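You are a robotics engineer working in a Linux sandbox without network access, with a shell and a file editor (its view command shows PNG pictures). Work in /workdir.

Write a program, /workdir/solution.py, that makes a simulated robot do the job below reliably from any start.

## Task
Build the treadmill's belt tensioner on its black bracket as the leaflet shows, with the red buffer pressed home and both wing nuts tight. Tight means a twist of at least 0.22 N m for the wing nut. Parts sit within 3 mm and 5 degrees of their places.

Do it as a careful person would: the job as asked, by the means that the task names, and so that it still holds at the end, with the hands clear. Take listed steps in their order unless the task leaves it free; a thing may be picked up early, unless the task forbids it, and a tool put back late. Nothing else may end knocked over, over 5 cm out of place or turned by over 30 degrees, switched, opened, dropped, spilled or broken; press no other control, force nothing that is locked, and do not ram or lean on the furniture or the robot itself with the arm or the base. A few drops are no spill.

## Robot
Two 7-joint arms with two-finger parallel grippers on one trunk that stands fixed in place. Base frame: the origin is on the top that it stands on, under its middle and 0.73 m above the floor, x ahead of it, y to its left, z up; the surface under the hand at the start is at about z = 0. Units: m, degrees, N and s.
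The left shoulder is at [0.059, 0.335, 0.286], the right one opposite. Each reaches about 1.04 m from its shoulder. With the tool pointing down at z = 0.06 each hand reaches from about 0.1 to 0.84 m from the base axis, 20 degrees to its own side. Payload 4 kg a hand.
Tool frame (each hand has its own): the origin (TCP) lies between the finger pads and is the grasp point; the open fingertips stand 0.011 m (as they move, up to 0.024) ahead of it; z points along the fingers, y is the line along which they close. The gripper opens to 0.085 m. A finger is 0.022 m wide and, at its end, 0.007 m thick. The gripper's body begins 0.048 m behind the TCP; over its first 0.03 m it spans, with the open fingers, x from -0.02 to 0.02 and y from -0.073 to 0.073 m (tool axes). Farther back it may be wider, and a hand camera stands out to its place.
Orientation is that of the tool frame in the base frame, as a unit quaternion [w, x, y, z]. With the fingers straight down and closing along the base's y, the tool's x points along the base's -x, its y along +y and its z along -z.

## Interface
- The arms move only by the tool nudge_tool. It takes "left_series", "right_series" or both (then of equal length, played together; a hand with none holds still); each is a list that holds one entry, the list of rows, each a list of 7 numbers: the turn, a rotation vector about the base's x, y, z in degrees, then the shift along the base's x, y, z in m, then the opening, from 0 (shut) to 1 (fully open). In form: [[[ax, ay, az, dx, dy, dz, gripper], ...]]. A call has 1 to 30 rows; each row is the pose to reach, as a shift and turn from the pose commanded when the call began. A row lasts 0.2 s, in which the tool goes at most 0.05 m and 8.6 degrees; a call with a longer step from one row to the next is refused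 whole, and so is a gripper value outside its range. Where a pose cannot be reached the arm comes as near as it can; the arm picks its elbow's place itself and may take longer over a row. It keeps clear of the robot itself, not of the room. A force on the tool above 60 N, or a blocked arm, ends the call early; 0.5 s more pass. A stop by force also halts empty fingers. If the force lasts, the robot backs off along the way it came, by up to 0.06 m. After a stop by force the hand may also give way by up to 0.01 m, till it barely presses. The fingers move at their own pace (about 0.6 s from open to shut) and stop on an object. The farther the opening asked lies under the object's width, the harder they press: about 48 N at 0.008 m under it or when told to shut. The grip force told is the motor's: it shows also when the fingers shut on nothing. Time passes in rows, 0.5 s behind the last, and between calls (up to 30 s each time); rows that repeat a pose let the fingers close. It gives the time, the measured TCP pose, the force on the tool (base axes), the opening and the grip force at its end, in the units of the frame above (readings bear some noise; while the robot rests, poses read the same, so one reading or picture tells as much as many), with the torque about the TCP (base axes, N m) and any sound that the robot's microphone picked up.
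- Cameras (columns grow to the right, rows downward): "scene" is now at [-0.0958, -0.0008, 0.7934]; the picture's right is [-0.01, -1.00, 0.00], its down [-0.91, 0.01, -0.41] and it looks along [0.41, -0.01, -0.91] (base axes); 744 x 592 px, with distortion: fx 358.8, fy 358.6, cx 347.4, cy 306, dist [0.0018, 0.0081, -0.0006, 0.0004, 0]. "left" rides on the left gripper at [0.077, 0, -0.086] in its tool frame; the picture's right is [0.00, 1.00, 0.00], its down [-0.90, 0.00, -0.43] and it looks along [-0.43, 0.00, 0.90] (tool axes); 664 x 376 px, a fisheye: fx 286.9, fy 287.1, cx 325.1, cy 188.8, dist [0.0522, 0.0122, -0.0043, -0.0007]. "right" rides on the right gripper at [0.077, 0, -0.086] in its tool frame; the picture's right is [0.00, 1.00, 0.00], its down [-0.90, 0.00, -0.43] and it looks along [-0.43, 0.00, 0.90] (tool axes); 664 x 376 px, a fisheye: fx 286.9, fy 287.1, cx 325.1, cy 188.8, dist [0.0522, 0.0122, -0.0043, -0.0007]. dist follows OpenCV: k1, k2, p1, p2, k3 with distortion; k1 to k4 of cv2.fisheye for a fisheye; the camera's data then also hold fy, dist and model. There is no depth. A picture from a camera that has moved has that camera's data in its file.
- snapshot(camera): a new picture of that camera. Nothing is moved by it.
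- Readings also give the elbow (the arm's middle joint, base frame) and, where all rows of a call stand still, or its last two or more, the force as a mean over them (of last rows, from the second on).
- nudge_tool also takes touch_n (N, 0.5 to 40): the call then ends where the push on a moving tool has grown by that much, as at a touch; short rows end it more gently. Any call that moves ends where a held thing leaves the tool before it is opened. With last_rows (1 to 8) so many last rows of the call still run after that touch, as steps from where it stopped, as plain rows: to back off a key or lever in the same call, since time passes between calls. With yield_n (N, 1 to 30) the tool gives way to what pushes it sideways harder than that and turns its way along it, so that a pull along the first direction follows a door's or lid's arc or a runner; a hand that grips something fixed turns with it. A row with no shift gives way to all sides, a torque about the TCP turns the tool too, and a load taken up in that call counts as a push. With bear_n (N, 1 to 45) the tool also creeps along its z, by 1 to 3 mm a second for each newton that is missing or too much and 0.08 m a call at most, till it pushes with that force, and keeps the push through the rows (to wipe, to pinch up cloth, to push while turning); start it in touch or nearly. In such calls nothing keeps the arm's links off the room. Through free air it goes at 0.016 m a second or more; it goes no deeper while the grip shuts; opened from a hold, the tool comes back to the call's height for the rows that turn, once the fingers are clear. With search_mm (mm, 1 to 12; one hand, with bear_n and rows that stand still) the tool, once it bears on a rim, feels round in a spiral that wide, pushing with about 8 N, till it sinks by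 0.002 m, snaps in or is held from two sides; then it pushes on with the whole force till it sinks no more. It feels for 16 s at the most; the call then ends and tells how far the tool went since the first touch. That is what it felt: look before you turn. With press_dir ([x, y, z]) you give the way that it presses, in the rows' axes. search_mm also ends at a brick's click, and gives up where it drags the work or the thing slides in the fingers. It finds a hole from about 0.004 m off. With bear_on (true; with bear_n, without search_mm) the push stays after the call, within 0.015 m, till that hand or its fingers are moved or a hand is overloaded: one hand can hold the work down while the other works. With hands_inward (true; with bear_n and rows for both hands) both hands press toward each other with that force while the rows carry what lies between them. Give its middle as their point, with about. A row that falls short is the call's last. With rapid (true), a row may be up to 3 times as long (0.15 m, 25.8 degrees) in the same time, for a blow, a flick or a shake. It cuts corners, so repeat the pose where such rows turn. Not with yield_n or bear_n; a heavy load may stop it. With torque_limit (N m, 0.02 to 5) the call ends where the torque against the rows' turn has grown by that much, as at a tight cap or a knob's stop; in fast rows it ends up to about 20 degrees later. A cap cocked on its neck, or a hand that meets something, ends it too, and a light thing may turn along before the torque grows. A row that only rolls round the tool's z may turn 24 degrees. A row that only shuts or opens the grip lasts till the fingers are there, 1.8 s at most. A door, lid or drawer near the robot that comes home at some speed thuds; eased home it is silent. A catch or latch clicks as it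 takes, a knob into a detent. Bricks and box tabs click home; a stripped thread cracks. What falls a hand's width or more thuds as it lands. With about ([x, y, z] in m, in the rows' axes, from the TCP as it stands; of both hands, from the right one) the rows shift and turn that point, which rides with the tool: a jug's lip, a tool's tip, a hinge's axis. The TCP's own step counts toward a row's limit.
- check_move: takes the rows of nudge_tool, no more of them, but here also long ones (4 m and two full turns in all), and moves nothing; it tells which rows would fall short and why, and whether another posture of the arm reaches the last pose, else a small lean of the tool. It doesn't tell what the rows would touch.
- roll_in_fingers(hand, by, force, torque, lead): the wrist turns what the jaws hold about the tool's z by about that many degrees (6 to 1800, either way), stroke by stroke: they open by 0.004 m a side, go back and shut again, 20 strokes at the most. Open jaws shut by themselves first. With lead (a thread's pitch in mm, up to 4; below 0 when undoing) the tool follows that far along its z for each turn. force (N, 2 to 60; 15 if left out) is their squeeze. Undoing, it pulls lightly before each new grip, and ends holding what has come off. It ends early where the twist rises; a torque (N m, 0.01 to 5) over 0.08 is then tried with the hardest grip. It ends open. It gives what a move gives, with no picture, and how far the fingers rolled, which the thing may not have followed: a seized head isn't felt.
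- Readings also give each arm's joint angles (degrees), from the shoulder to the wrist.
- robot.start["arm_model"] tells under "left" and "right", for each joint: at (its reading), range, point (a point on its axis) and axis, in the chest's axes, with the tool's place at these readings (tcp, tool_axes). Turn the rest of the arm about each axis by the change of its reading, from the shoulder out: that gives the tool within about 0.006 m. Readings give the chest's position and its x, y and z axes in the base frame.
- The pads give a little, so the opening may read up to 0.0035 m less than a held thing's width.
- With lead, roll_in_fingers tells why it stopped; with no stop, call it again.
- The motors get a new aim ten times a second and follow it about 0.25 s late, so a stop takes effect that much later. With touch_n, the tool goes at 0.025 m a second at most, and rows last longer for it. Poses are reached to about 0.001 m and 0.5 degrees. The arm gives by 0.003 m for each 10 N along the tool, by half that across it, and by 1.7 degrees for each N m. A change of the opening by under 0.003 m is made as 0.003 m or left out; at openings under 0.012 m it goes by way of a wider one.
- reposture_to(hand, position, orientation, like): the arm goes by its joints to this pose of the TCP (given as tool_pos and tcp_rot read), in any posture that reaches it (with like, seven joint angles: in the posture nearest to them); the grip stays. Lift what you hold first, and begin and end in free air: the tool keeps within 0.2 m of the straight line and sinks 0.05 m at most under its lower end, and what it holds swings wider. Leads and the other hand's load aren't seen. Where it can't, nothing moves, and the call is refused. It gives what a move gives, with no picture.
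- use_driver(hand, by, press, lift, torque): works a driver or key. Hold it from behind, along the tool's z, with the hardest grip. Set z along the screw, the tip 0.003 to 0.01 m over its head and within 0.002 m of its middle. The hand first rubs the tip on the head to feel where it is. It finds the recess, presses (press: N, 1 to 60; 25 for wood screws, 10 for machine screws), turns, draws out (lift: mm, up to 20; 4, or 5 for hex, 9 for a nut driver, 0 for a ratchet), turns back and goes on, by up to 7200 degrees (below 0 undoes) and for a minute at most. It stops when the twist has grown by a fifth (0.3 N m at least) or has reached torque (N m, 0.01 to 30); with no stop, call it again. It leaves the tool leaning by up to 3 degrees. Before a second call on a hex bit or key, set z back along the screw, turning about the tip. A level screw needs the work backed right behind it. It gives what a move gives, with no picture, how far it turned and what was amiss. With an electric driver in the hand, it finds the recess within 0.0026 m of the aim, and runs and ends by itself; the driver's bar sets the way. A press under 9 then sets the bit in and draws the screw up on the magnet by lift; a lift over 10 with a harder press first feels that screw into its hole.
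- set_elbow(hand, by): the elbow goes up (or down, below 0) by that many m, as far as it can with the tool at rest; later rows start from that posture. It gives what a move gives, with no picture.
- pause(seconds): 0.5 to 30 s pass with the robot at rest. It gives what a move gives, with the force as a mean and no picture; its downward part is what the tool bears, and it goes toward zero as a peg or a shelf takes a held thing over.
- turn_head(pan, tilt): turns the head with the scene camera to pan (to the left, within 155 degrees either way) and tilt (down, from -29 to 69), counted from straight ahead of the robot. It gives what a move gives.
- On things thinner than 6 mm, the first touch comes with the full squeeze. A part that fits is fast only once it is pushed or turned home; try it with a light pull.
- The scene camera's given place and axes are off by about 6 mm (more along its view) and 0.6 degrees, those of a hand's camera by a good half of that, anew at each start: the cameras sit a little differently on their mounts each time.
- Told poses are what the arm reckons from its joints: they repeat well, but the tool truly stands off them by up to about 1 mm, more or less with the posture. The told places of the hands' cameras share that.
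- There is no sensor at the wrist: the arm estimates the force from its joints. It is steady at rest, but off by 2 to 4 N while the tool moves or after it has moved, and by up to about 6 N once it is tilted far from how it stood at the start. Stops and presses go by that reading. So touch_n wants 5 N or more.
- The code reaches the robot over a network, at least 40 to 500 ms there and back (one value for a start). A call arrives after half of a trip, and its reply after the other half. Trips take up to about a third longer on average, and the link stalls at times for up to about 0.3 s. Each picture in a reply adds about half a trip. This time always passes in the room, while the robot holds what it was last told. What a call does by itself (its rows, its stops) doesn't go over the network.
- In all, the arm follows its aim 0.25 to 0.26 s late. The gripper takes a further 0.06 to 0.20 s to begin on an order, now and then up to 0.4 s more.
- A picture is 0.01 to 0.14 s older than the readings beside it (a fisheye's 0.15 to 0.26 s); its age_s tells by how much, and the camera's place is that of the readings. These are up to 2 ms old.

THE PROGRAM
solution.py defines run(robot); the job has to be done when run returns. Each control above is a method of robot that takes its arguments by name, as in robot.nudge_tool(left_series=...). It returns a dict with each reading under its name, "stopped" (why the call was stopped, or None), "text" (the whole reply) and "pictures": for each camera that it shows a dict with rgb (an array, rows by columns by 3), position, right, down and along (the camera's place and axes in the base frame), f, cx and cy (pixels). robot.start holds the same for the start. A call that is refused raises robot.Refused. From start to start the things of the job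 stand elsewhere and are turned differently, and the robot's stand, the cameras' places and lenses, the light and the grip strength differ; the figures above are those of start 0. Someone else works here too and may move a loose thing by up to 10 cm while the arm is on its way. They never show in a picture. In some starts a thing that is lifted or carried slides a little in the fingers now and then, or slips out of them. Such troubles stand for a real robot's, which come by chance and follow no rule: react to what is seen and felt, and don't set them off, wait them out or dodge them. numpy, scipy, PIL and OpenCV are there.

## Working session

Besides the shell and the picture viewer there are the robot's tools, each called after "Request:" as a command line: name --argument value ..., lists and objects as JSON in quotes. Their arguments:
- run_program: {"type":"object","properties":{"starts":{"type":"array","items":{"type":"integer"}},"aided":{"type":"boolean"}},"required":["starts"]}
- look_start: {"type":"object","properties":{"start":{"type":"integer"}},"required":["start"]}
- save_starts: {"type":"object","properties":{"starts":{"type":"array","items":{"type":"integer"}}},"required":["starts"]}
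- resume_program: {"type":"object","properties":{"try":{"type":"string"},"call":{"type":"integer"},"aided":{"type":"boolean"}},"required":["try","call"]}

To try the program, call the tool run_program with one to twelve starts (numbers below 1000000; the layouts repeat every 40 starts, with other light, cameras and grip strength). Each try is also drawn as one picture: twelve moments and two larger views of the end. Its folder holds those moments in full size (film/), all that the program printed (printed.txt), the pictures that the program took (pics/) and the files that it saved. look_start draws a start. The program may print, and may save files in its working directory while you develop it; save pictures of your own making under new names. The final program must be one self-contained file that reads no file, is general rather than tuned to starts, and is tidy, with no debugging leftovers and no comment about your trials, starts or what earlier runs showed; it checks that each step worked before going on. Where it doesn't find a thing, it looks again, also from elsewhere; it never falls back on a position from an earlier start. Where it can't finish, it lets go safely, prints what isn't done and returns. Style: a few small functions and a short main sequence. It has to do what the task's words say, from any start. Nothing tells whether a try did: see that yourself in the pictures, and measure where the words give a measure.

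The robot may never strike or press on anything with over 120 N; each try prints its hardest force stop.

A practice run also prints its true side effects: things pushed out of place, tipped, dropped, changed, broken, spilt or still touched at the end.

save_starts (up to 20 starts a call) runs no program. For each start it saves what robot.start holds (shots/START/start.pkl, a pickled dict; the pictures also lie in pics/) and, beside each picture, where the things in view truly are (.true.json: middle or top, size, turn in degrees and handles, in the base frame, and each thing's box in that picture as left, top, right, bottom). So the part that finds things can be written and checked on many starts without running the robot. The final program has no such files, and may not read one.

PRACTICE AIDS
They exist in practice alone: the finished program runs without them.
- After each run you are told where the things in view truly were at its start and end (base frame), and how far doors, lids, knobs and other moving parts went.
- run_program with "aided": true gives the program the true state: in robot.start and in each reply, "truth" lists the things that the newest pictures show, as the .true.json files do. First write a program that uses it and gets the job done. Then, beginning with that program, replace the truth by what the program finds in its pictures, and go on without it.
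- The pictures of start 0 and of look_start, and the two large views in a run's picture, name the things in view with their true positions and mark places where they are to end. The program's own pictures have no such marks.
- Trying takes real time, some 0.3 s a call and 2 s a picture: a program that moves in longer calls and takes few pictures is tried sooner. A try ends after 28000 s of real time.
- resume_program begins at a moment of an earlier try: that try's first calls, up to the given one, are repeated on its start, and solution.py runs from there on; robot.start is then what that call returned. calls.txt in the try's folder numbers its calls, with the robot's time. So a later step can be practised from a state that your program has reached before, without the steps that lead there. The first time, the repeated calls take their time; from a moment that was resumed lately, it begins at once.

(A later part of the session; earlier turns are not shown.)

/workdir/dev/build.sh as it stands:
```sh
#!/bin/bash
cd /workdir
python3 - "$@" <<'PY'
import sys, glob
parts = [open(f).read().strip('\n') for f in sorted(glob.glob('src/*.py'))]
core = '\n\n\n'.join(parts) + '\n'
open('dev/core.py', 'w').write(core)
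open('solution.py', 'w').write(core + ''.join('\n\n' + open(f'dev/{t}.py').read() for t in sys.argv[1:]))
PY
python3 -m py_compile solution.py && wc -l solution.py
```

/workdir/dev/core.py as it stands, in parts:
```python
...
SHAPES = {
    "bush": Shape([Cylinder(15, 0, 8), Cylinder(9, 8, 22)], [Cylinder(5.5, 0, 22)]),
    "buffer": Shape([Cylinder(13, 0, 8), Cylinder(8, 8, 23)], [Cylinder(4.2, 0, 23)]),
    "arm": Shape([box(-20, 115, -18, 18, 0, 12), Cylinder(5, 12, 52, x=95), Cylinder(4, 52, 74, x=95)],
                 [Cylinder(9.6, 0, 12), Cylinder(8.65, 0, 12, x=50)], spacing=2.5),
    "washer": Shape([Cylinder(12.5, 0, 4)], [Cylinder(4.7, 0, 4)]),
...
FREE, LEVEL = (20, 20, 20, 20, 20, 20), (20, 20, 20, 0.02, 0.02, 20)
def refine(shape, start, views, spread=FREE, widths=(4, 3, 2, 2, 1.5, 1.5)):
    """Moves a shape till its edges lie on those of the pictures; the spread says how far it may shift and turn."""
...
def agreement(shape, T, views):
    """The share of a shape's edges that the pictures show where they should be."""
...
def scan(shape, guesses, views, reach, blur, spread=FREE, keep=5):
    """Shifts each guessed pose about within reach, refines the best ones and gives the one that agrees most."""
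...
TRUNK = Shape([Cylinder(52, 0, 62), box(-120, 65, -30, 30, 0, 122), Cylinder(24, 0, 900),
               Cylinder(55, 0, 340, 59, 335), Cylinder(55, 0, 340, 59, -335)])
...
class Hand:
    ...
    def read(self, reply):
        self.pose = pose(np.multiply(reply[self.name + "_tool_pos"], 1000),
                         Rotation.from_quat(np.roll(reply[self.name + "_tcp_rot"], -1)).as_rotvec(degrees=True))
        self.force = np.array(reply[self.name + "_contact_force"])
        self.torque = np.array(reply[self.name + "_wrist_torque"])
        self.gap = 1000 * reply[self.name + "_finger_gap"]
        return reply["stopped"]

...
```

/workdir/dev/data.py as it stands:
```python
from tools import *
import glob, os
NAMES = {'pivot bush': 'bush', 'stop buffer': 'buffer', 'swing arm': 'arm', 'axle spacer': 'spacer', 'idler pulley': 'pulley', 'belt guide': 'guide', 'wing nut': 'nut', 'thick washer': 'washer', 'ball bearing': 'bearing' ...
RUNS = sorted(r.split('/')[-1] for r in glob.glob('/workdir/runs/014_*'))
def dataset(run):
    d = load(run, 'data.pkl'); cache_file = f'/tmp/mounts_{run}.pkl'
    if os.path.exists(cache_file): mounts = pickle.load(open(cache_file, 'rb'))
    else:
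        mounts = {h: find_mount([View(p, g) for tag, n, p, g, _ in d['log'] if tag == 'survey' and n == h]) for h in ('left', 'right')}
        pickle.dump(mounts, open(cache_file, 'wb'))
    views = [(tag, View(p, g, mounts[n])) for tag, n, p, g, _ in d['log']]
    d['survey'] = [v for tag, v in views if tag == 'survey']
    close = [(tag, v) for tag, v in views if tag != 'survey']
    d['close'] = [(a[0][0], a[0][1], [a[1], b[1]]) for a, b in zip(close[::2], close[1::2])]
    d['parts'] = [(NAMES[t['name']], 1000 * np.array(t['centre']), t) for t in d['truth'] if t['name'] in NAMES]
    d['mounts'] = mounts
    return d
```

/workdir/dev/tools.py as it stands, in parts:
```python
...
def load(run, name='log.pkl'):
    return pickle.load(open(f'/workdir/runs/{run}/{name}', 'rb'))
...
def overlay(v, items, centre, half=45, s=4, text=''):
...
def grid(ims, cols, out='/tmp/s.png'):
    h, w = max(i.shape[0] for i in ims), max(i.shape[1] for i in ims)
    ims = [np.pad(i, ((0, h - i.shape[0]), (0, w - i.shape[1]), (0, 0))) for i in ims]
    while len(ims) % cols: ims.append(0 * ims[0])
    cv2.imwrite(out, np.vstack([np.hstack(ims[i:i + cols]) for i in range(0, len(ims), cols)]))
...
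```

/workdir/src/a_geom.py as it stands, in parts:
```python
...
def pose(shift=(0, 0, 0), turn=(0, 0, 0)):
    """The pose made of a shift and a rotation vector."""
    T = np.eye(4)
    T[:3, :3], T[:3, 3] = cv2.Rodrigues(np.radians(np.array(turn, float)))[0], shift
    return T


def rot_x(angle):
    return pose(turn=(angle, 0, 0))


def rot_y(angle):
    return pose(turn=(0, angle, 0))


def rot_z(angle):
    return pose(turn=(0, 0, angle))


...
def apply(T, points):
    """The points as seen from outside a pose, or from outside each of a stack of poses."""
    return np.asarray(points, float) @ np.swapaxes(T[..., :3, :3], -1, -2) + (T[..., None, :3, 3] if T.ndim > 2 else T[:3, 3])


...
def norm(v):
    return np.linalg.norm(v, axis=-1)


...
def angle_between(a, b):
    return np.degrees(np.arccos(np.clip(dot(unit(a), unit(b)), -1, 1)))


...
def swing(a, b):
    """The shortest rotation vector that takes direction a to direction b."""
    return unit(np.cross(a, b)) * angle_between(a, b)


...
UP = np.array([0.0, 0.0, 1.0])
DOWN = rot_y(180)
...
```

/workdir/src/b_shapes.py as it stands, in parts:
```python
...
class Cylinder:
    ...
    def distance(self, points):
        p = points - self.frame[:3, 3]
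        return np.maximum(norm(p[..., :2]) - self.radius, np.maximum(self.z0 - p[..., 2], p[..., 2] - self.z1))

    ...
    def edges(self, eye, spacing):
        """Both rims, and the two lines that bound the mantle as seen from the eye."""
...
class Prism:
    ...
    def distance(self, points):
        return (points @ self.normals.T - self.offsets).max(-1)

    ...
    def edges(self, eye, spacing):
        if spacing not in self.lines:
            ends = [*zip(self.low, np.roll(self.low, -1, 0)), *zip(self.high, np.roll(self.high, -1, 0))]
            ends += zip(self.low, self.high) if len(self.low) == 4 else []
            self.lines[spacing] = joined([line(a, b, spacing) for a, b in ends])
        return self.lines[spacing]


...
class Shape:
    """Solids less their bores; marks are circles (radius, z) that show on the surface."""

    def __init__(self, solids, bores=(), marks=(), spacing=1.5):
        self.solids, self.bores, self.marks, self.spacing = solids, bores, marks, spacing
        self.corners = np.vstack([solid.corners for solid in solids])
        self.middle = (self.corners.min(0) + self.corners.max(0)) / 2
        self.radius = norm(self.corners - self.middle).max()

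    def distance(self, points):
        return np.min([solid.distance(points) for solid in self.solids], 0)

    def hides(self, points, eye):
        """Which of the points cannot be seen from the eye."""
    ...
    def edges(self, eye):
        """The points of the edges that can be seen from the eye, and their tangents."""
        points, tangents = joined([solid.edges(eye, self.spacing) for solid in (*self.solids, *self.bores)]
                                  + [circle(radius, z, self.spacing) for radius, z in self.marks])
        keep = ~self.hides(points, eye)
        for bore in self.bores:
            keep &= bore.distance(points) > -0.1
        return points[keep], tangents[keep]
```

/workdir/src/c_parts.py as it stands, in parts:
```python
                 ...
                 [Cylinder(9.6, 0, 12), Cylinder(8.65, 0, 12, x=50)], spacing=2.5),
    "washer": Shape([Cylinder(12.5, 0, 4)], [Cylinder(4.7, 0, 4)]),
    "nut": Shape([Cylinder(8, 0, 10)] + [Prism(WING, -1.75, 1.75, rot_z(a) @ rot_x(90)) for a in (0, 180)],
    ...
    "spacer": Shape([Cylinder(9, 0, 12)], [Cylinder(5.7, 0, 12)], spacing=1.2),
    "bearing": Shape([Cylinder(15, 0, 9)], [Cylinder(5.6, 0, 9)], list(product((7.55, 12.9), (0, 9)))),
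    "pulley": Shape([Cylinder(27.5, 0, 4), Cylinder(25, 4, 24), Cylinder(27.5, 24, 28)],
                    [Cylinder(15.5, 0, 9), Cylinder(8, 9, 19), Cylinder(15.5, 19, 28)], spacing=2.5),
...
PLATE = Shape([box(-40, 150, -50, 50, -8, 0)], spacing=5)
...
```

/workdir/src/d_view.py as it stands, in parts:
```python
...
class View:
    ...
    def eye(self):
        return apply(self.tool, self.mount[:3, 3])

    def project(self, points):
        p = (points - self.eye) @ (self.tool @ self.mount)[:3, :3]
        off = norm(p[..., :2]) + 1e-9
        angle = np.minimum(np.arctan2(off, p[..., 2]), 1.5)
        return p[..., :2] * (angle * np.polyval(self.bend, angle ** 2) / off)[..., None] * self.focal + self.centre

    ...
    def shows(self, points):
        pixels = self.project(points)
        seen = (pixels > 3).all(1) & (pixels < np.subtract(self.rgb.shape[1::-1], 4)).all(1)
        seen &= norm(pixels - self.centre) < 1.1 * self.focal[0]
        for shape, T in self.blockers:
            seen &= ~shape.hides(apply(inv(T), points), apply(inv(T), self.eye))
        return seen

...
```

View /tmp/s.png

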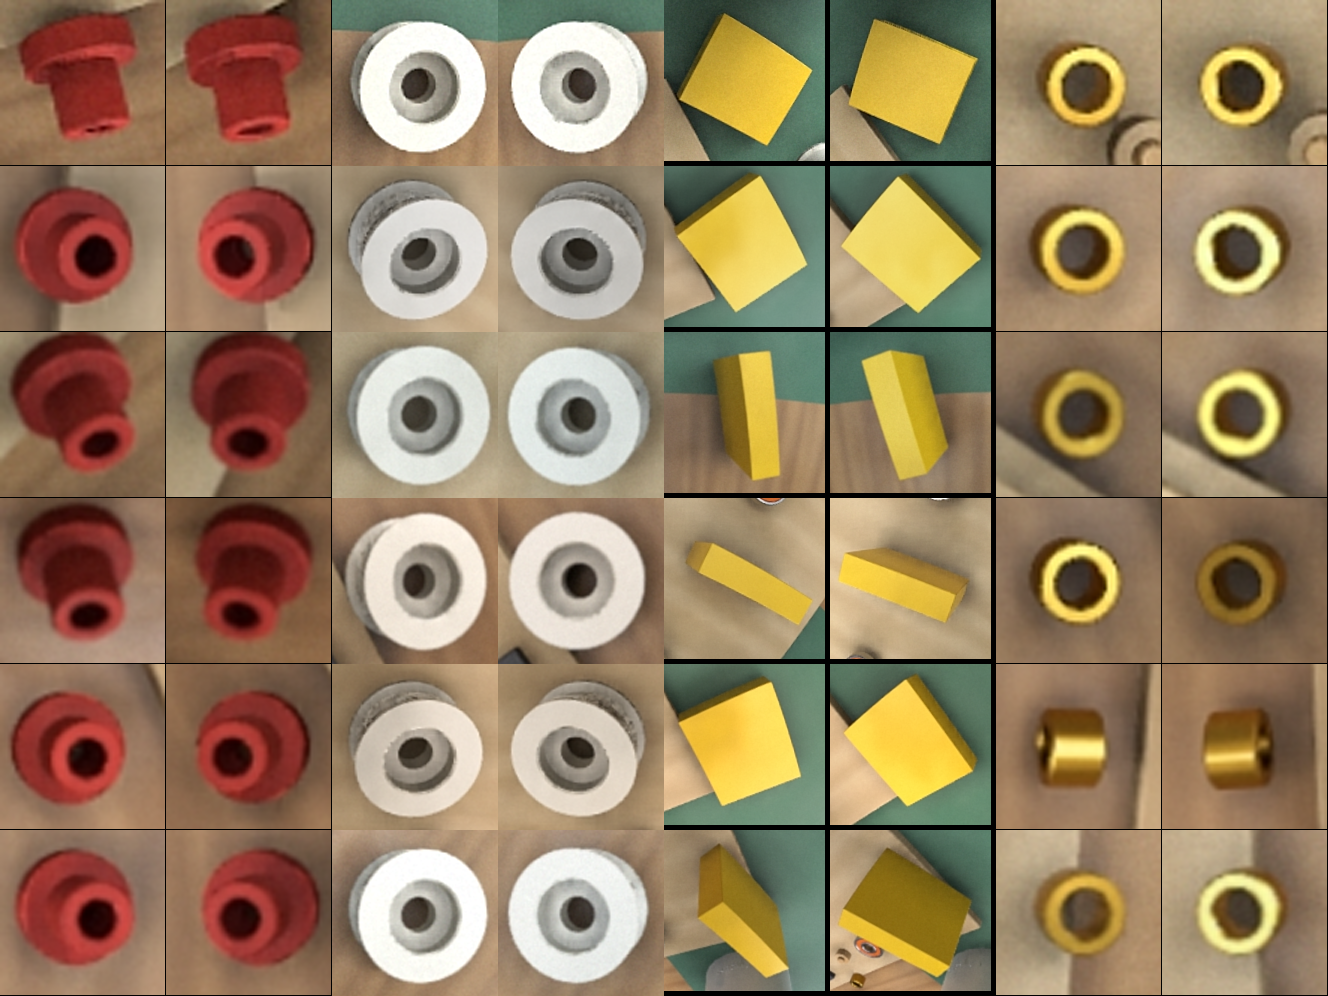

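```bash
cd /workdir; cat > dev/e1.py <<'E'
from data import *
RESTS = {
    'bush': [rot_y(t) for t in (0, 17, 34, 90, 113, 180)], 'buffer': [rot_y(t) for t in (0, 17, 34, 90, 110, 180)],
    'washer': [rot_y(t) for t in (0, 20, 40)], 'spacer': [rot_y(t) for t in (0, 17, 34, 90)],
    'bearing': [rot_y(t) for t in (0, 17, 34, 90)], 'pulley': [rot_y(t) for t in (0, 15, 90)],
    'nut': [np.eye(4), DOWN, *(rot_x(90) @ rot_z(r) for r in (-18, 0, 18))],
    'arm': [rot_x(r) @ rot_y(p) for r, p in ((0, 0), (0, 13), (0, -13), (20, 0), (-20, 0), (90, 0), (-90, 0))],
    'guide': [np.eye(4), rot_y(90), rot_x(90)],
}
def guesses(kind, middle):
    shape = SHAPES[kind]; is_round = kind not in ('nut', 'arm', 'guide')
    return [pose(middle) @ rot_z(yaw) @ rest @ pose(-shape.middle) for rest in RESTS[kind]
            for yaw in range(0, 1 if is_round and abs(rest[2, 2]) > 0.99 else 180 if kind == 'guide' else 360, 15)]
if __name__ == '__main__':
    rng = np.random.default_rng(0); ref = {}
    for run in RUNS:
        d = dataset(run); s = run[9:]; t0 = time.time(); ref[run] = []
        for kind, c, vs in d['close']:
            if kind == 'bracket' or min(vs[0].shows(c[None])[0], vs[1].shows(c[None])[0]) == 0: continue
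            t = [t for k, cc, t in d['parts'] if np.allclose(cc, c)][0]; shape = SHAPES[kind]
            blur = max(1, shape.radius / 20); r = 6 + shape.radius / 8
            T, q = scan(shape, guesses(kind, c + rng.normal(0, 2, 3)), vs, (r, r, r), blur)
            e = apply(T, shape.middle) - c; tilt = angle_between(T[:3, 2], UP); ref[run].append((kind, c, T, q))
            dt = min(abs(tilt - t['tilt']), abs(180 - tilt - t['tilt']) if kind in ('guide', 'spacer') else 99)
            s += f" {kind[:3]}{q:.2f}" + (f"[{e} {tilt:.0f}/{t['tilt']}]" if norm(e) > 2 or dt > 3 else '')
        print(s, f'{time.time() - t0:.0f}s', flush=True)
    pickle.dump(ref, open('ref.pkl', 'wb'))
E
dev/py e1.py
```

```text
42 bus0.76 nut0.71[[-0.25  0.59 -1.07] 94/90] was0.72[[ 0.08 -0.27  0.43] 11/0] bea0.73[[ 0.26  0.3  -1.18] 4/0] gui0.84 bea0.75[[ 0.11 -0.02 -0.92] 4/0] pul0.72 spa0.75 nut0.79 was0.71[[-0.14  0.18 -1.73] 8/0] buf0.76 arm0.82 9s
47 buf0.82 bus0.78 nut0.78 was0.70[[-0.27 -0.16 -1.26] 9/0] pul0.72 bea0.79 gui0.81 bea0.77[[-0.03 -0.01 -1.38] 4/0] spa0.76 nut0.76 was0.71[[ 0.4   0.75 -1.59] 9/0] arm0.85 9s
50 arm0.68 bus0.71 nut0.79 was0.77[[-0.35  0.   -1.53] 8/0] bea0.75[[-0.5   0.79 -2.03] 3/0] bea0.77[[-0.25 -0.83 -0.65] 5/0] gui0.93 pul0.66 spa0.77[[-0.16 -0.5  -1.95] 2/0] nut0.77[[ 0.2  -0.36 -0.29] 95/90] was0.69[[ 0.09 -0.3  -1.8 ] 9/0] buf0.75 9s
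51 bus0.77 spa0.78 nut0.76 was0.72[[-0.64  0.68 -1.9 ] 6/0] bea0.74[[ 0.18  0.91 -0.68] 4/0] gui0.87 bea0.79[[ 0.36  0.13 -1.72] 4/0] pul0.63 was0.68[[ 0.23 -0.02 -1.14] 9/0] arm0.88[[-0.21  0.69 -1.99] 1/0] nut0.80[[-0.26 -0.23 -0.03] 97/90] buf0.77 9s
54 bus0.71[[-0.95 -0.91 -3.24] 32/33] buf0.79[[-1.73 -0.79 -1.7 ] 0/0] spa0.71[[-1.75 -0.54 -1.39] 89/90] nut0.71 was0.71[[-1.34  0.97 -3.11] 14/0] pul0.72 nut0.78[[-1.65  1.95 -1.56] 91/90] bea0.79[[-1.31  0.55 -2.07] 0/0] bea0.79[[-0.77  1.1  -1.64] 4/0] gui0.87 was0.68[[ 0.96  0.64 -1.14] 9/0] arm0.72[[ 1.56  0.17 -1.48] 0/0] 9s
60 arm0.83 buf0.82 bus0.75 nut0.75 nut0.79 was0.73[[-0.03  0.34 -2.17] 8/0] bea0.80[[-0.51 -0.06 -2.07] 2/0] bea0.77[[-0.05 -0.06 -2.02] 2/0] gui0.92 spa0.73 pul0.68 was0.70[[ 1.17 -0.16 -1.17] 10/0] 9s
63 spa0.73[[-0.73 -0.07 -0.18] 36/32] pul0.66 bea0.85[[-3.08 -0.9  -7.01] 18/0] bea0.83 gui0.93 was0.71[[ 0.83 -0.41  0.37] 5/0] nut0.74 was0.73[[-0.48 -0.47 -1.76] 4/0] buf0.86[[-0.82 -0.1  -1.88] 1/0] nut0.73 arm0.81 bus0.79 9s
69 spa0.76 arm0.89 nut0.75[[ 0.97  0.01 -0.4 ] 93/90] nut0.76[[ 0.43  0.38 -0.3 ] 94/90] was0.71[[0.23 0.59 0.64] 11/0] bea0.77[[ 0.86  0.1  -0.93] 4/0] gui0.85 bea0.76[[ 0.28 -0.3  -1.08] 4/0] pul0.71 was0.67[[ 0.95  0.38 -1.77] 9/0] bus0.72[[ 0.68  0.63 -1.81] 1/0] buf0.80[[ 1.48 -0.12 -1.74] 30/32] 9s
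70 bus0.73 buf0.85 arm0.81 nut0.78[[-0.17  0.53 -0.84] 96/90] was0.74[[-0.26  0.31 -1.5 ] 9/0] bea0.79[[-0.74 -0.34 -2.31] 2/0] bea0.77[[ 0.1   0.35 -1.4 ] 4/0] gui0.89 pul0.71 spa0.77 was0.69[[-0.56 -0.22 -2.02] 9/0] nut0.76 9s
75 bus0.73 buf0.78 was0.71[[0.27 0.94 0.31] 9/0] bea0.79[[ 1.06  0.57 -0.81] 4/0] gui0.85 nut0.66[[ 0.82 -0.23 -0.32] 95/90] bea0.77[[ 1.06  0.99 -2.24] 3/0] spa0.77[[ 0.95  0.95 -2.77] 6/0] pul0.70 nut0.77 was0.72[[ 0.01  1.31 -1.75] 9/0] arm0.83[[ 0.25  1.4  -1.47] 0/0] 9s
77 bus0.74 arm0.74 nut0.73 was0.71[[-0.13  0.09 -1.56] 7/0] bea0.73 bea0.76 gui0.91 nut0.76 pul0.69 spa0.72 was0.70[[-0.7  -0.06 -2.53] 8/0] buf0.77 9s
79 arm0.83 bus0.73 buf0.81 nut0.78 nut0.72 was0.68[[ 0.14 -0.18 -1.23] 7/0] pul0.72 bea0.77 bea0.78[[ 0.51  0.05 -1.27] 4/0] gui0.93 spa0.65[[-0.74 -0.26  0.75] 13/0] was0.69[[ 0.42 -0.75 -1.3 ] 10/0] 9s
```

```bash
cd /workdir; cat > /tmp/l.py <<'E'
from data import *
ref=pickle.load(open('ref.pkl','rb'))
ims=[]
def level(shape,T):
    m=apply(T,shape.middle); return pose(m,swing(T[:3,2]*np.sign(T[2,2]),UP))@pose(-m)@T
for run in ('014_start42','014_start47','014_start77'):
    d=dataset(run)
    for kind in ('washer','bearing','buffer','pulley'):
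        for k,c,vs in d['close']:
            if k==kind:
                T=[T for kk,cc,T,q in ref[run] if np.allclose(cc,c)][0]; sh=SHAPES[k]
                if not(k=='buffer' and T[2,2]<.95): T=refine(sh,level(sh,T),vs,LEVEL)
                print(run,k,T[:3,3],round(agreement(sh,T,vs),2))
                ims.append(overlay(vs[0],[(sh,T)],c,half={'pulley':54}.get(k,27),s={'pulley':3}.get(k,6))); break
grid(ims,4)
E
dev/py /tmp/l.py
```

```text
014_start42 washer [379.89 -94.95  15.3 ] 0.7
014_start42 bearing [ 384.98 -169.81   16.31] 0.73
014_start42 buffer [177.81 283.97   6.4 ] 0.76
014_start42 pulley [  98.86 -137.92    0.18] 0.71
014_start47 washer [ 379.59 -195.28   15.28] 0.66
014_start47 bearing [ 384.5  -270.04   15.71] 0.78
014_start47 buffer [180.81 181.82   9.1 ] 0.83
014_start47 pulley [ 311.15 -231.77    8.86] 0.69
014_start77 washer [ 379.67 -294.92   15.4 ] 0.66
014_start77 bearing [ 219.84 -370.17   16.34] 0.72
014_start77 buffer [234.37  23.69   8.5 ] 0.76
014_start77 pulley [  65.08 -163.55   -0.36] 0.68
```

View /tmp/s.png

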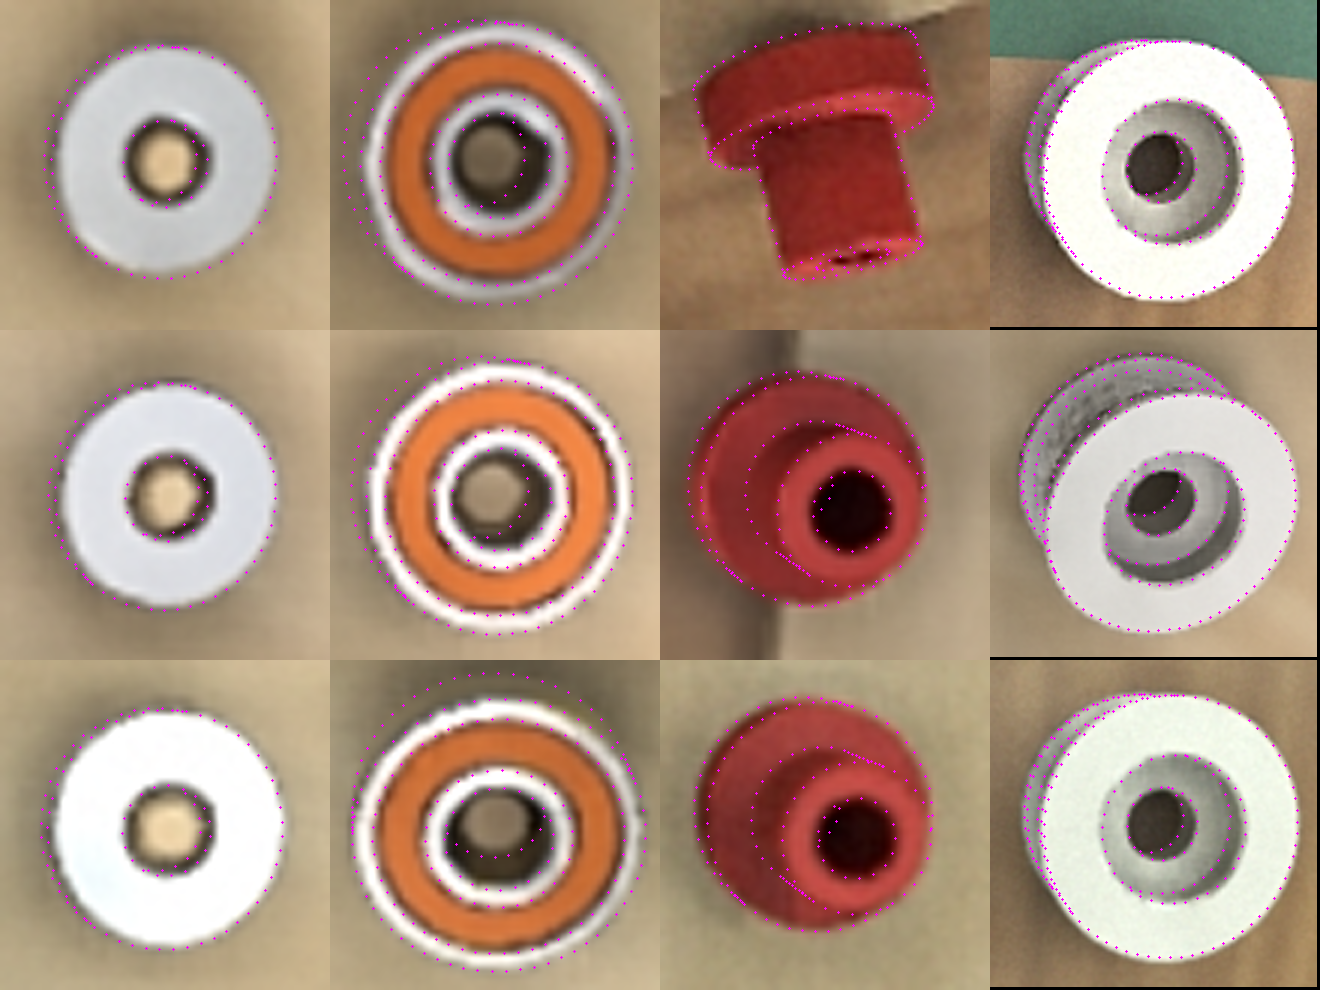

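```bash
cd /workdir; cat > /tmp/l.py <<'E'
from data import *
ref=pickle.load(open('ref.pkl','rb'))
c1=[];c2=[]
for run in RUNS:
    d=dataset(run); allv=d['survey']+[v for k,c,vs in d['close'] for v in vs]
    for k,c,T,q in ref[run]:
        for v in allv:
            if not v.shows(c[None])[0]: continue
            dist=norm(v.eye-c); a=angle_between(v.eye-c,UP)
            if k=='pulley' and a>48: c1.append((dist,v,c,T))
            if k=='guide' and abs(T[2,2])<.5:
                a=min(angle_between(v.eye-c,T[:3,2]),angle_between(v.eye-c,-T[:3,2]))
                if a<62: c2.append((dist,v,c,T,a,run))
c1.sort(key=lambda e:e[0]); c2.sort(key=lambda e:e[0])
ims=[overlay(v,[],c,half=40,s=4,text=f'{dist:.0f}') for dist,v,c,T in c1[:4]]+[overlay(v,[],c,half=40,s=4,text=f'{dist:.0f} {a:.0f} {run[4:]}') for dist,v,c,T,a,run in c2[:16:2]]
grid(ims,4)
E
dev/py /tmp/l.py
```

```text
(no output)
```

View /tmp/s.png

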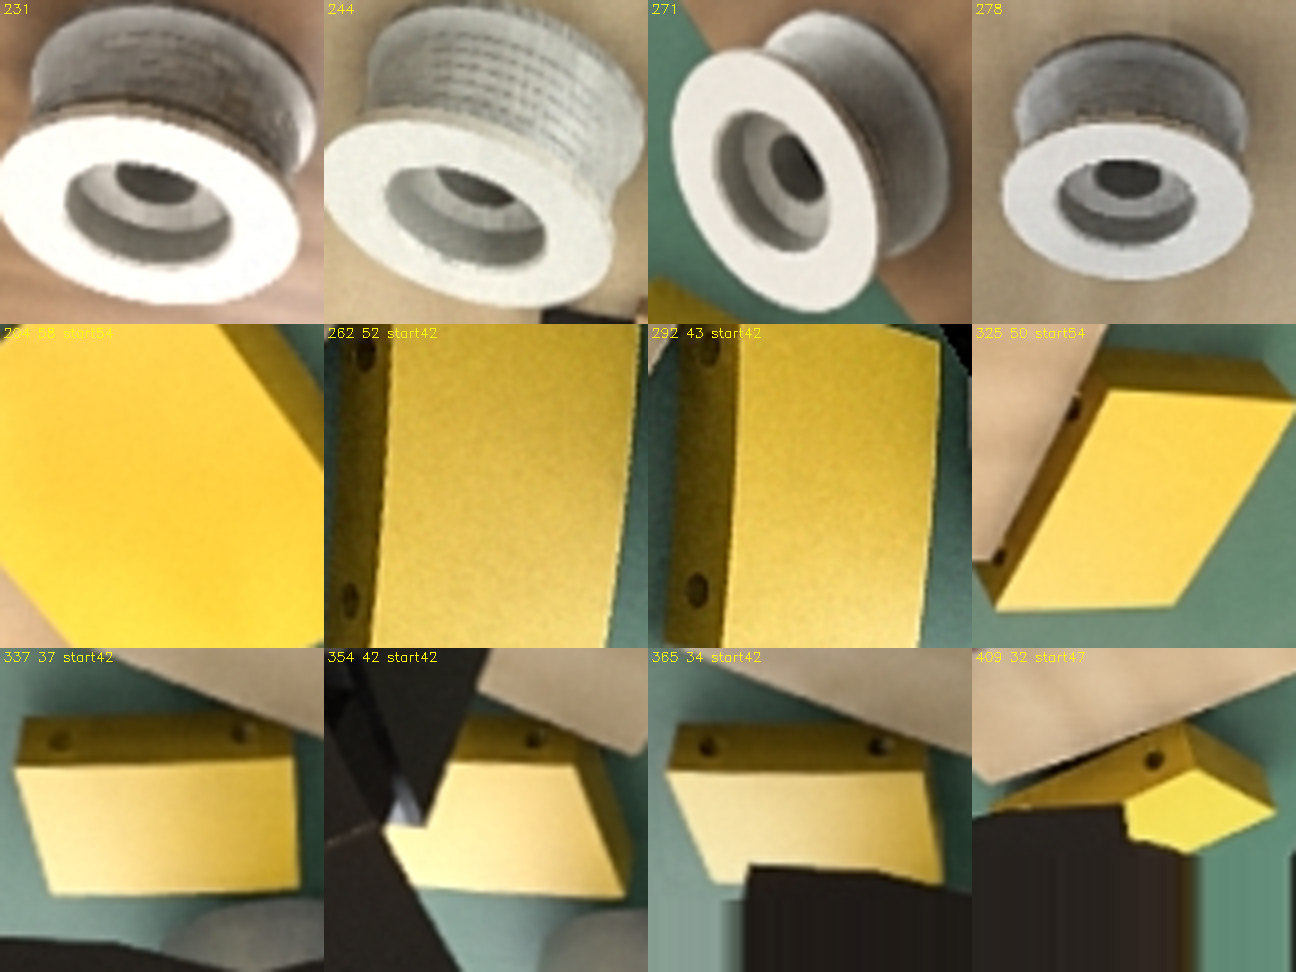

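```bash
cd /workdir; python3 - <<'E'
p='/workdir/src/b_shapes.py'; s=open(p).read()
s=s.replace('''    """Solids less their bores; marks are circles (radius, z) that show on the surface."""

    def __init__(self, solids, bores=(), marks=(), spacing=1.5):
        self.solids, self.bores, self.marks, self.spacing = solids, bores, marks, spacing
''','''    """Solids less their bores. Marks are circles (radius, z) on the surface; sides that mirror show no edges."""

    def __init__(self, solids, bores=(), marks=(), spacing=1.5, mirrors=False):
        self.solids, self.bores, self.marks, self.spacing, self.mirrors = solids, bores, marks, spacing, mirrors
''')
s=s.replace('''            keep &= bore.distance(points) > -0.1
''','''            keep &= bore.distance(points) > -0.1
        if self.mirrors:
            keep &= (points - self.middle)[:, 2] * np.sign((eye - self.middle)[2]) > self.middle[2] - 0.1
''')
open(p,'w').write(s)
p='/workdir/src/c_parts.py'; s=open(p).read()
s=s.replace("[Cylinder(4.7, 0, 4)]),","[Cylinder(4.7, 0, 4)], mirrors=True),").replace("list(product((7.55, 12.9), (0, 9)))),","list(product((7.55, 12.9), (0, 9))), mirrors=True),")
s=s.replace("Cylinder(27.5, 0, 4), Cylinder(25, 4, 24), Cylinder(27.5, 24, 28)","Cylinder(27.5, 0, 2.5), Cylinder(24, 2.5, 25.5), Cylinder(27.5, 25.5, 28)")
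open(p,'w').write(s)
E
dev/build.sh
cat > dev/e2.py <<'E'
from data import *
ref=pickle.load(open('ref.pkl','rb'))
def silhouette(v,shape,T):
    m=np.zeros(v.rgb.shape[:2],np.uint8)
    for s in shape.solids:
        cv2.fillConvexPoly(m,cv2.convexHull(np.int32(np.round(8*v.project(apply(T,s.corners))))),1,shift=3)
    return m>0
S={}
for run in RUNS:
    d=dataset(run); B=d['board']
    gb=apply(B,[(x,y,-8) for x in range(-250,370,15) for y in range(70,235,15)])
    gt=np.array([(x,y,0) for x in range(-20,480,7) for y in range(-560,560,7)],float)
    cols=[]
    for v in d['survey']:
        v.blockers.append((TRUNK,np.eye(4)))
        p=np.int32(np.round(v.project(gb[v.shows(gb)])))
        bc=np.median(v.rgb[p[:,1],p[:,0]],0) if len(p)>20 else np.full(3,np.nan); cols.append(bc)
    print(run[9:],' '.join(str(np.nan_to_num(np.round(c*99)).astype(int))[1:-1].replace(' ',',') for c in cols))
    for i,v in enumerate(d['survey']):
        bc=np.nanmedian(cols[i//4*4:i//4*4+4],0); allm=silhouette(v,PLATE,B)
        for k,c,T,q in ref[run]:
            m=silhouette(v,SHAPES[k],T); allm|=m
            if v.shows(c+np.array([(0,0,0),(30,0,0),(-30,0,0),(0,30,0),(0,-30,0)])).all() and angle_between(v.eye-c,UP)<45:
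                S.setdefault(k,[]).append(v.rgb[ndimage.binary_erosion(m)]/bc)
        g=gt[v.shows(gt)]; g=g[(g[:,0]<B[0,3]+235)&(np.degrees(np.arctan2(norm((g-v.eye)[:,:2]),v.eye[2]))<50)]; p=np.int32(np.round(v.project(g))); allm=ndimage.binary_dilation(allm,iterations=3)
        p=p[~allm[p[:,1],p[:,0]]]; S.setdefault('back',[]).append(v.rgb[p[:,1],p[:,0]]/bc)
S={k:np.vstack(v) for k,v in S.items()}; pickle.dump(S,open('/tmp/S.pkl','wb'))
ims=[]
for k,c in S.items():
    c=c*(0.78,0.68,0.5); hsv=cv2.cvtColor(np.float32(c[None]),cv2.COLOR_RGB2HSV)[0]
    out=[]
    for a,b,ra,rb in (((hsv[:,0]+30)%360,hsv[:,1],(0,270),(0,1)),(hsv[:,2],hsv[:,1],(0,1.35),(0,1))):
        H=np.histogram2d(b,a,(50,90),(rb,ra))[0][::-1]; H=np.log1p(H/H.max()*300); im=cv2.resize(np.uint8(H/H.max()*255),(270,150),interpolation=0); im=cv2.applyColorMap(im,cv2.COLORMAP_INFERNO)
        for x in range(0,270,30 if ra[1]>2 else 40): im[::4,x]=200
        for y in range(0,150,30): im[y,::4]=200
        out.append(im)
    im=np.vstack(out); cv2.putText(im,k,(150,15),0,.5,(255,255,255),1); ims.append(im)
grid(ims,5)
E
dev/py e2.py
```

```text
635 solution.py
42 80,71,56 76,68,53 73,64,51 80,70,55 79,68,54 78,68,53 75,65,50 74,64,50
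47 72,66,54 68,62,51 78,72,59 81,74,61 85,75,61 69,61,49 83,74,60 87,77,62
50 71,64,52 69,63,51 75,68,56 80,73,59 68,61,49 70,62,51 63,56,47 63,56,46
51 80,68,53 76,64,50 75,63,50 71,61,47 83,73,58 82,72,57 82,73,57 77,68,53
54 86,73,56 86,73,56 75,64,49 85,73,56 88,75,57 85,72,56 88,75,60 78,66,51
60 72,65,52 72,65,53 78,70,57 80,71,58 92,80,64 81,70,56 86,75,60 89,76,61
63 76,68,53 72,64,50 73,64,50 83,75,57 99,91,69 99,97,74 99,89,68 99,96,73
69 76,70,57 75,70,57 75,69,56 71,66,53 78,69,54 80,71,56 79,69,54 84,74,57
70 90,77,58 83,71,54 88,75,57 90,77,58 98,87,66 97,83,64 92,79,60 95,82,62
75 62,55,43 67,59,47 74,65,52 77,68,55 90,82,66 80,73,59 80,72,58 81,73,57
77 82,75,59 86,79,62 88,81,64 77,71,55 87,79,64 87,80,64 77,70,56 87,79,63
79 75,69,56 78,72,58 78,71,57 80,73,59 75,65,50 77,68,53 76,67,52 80,70,54
```

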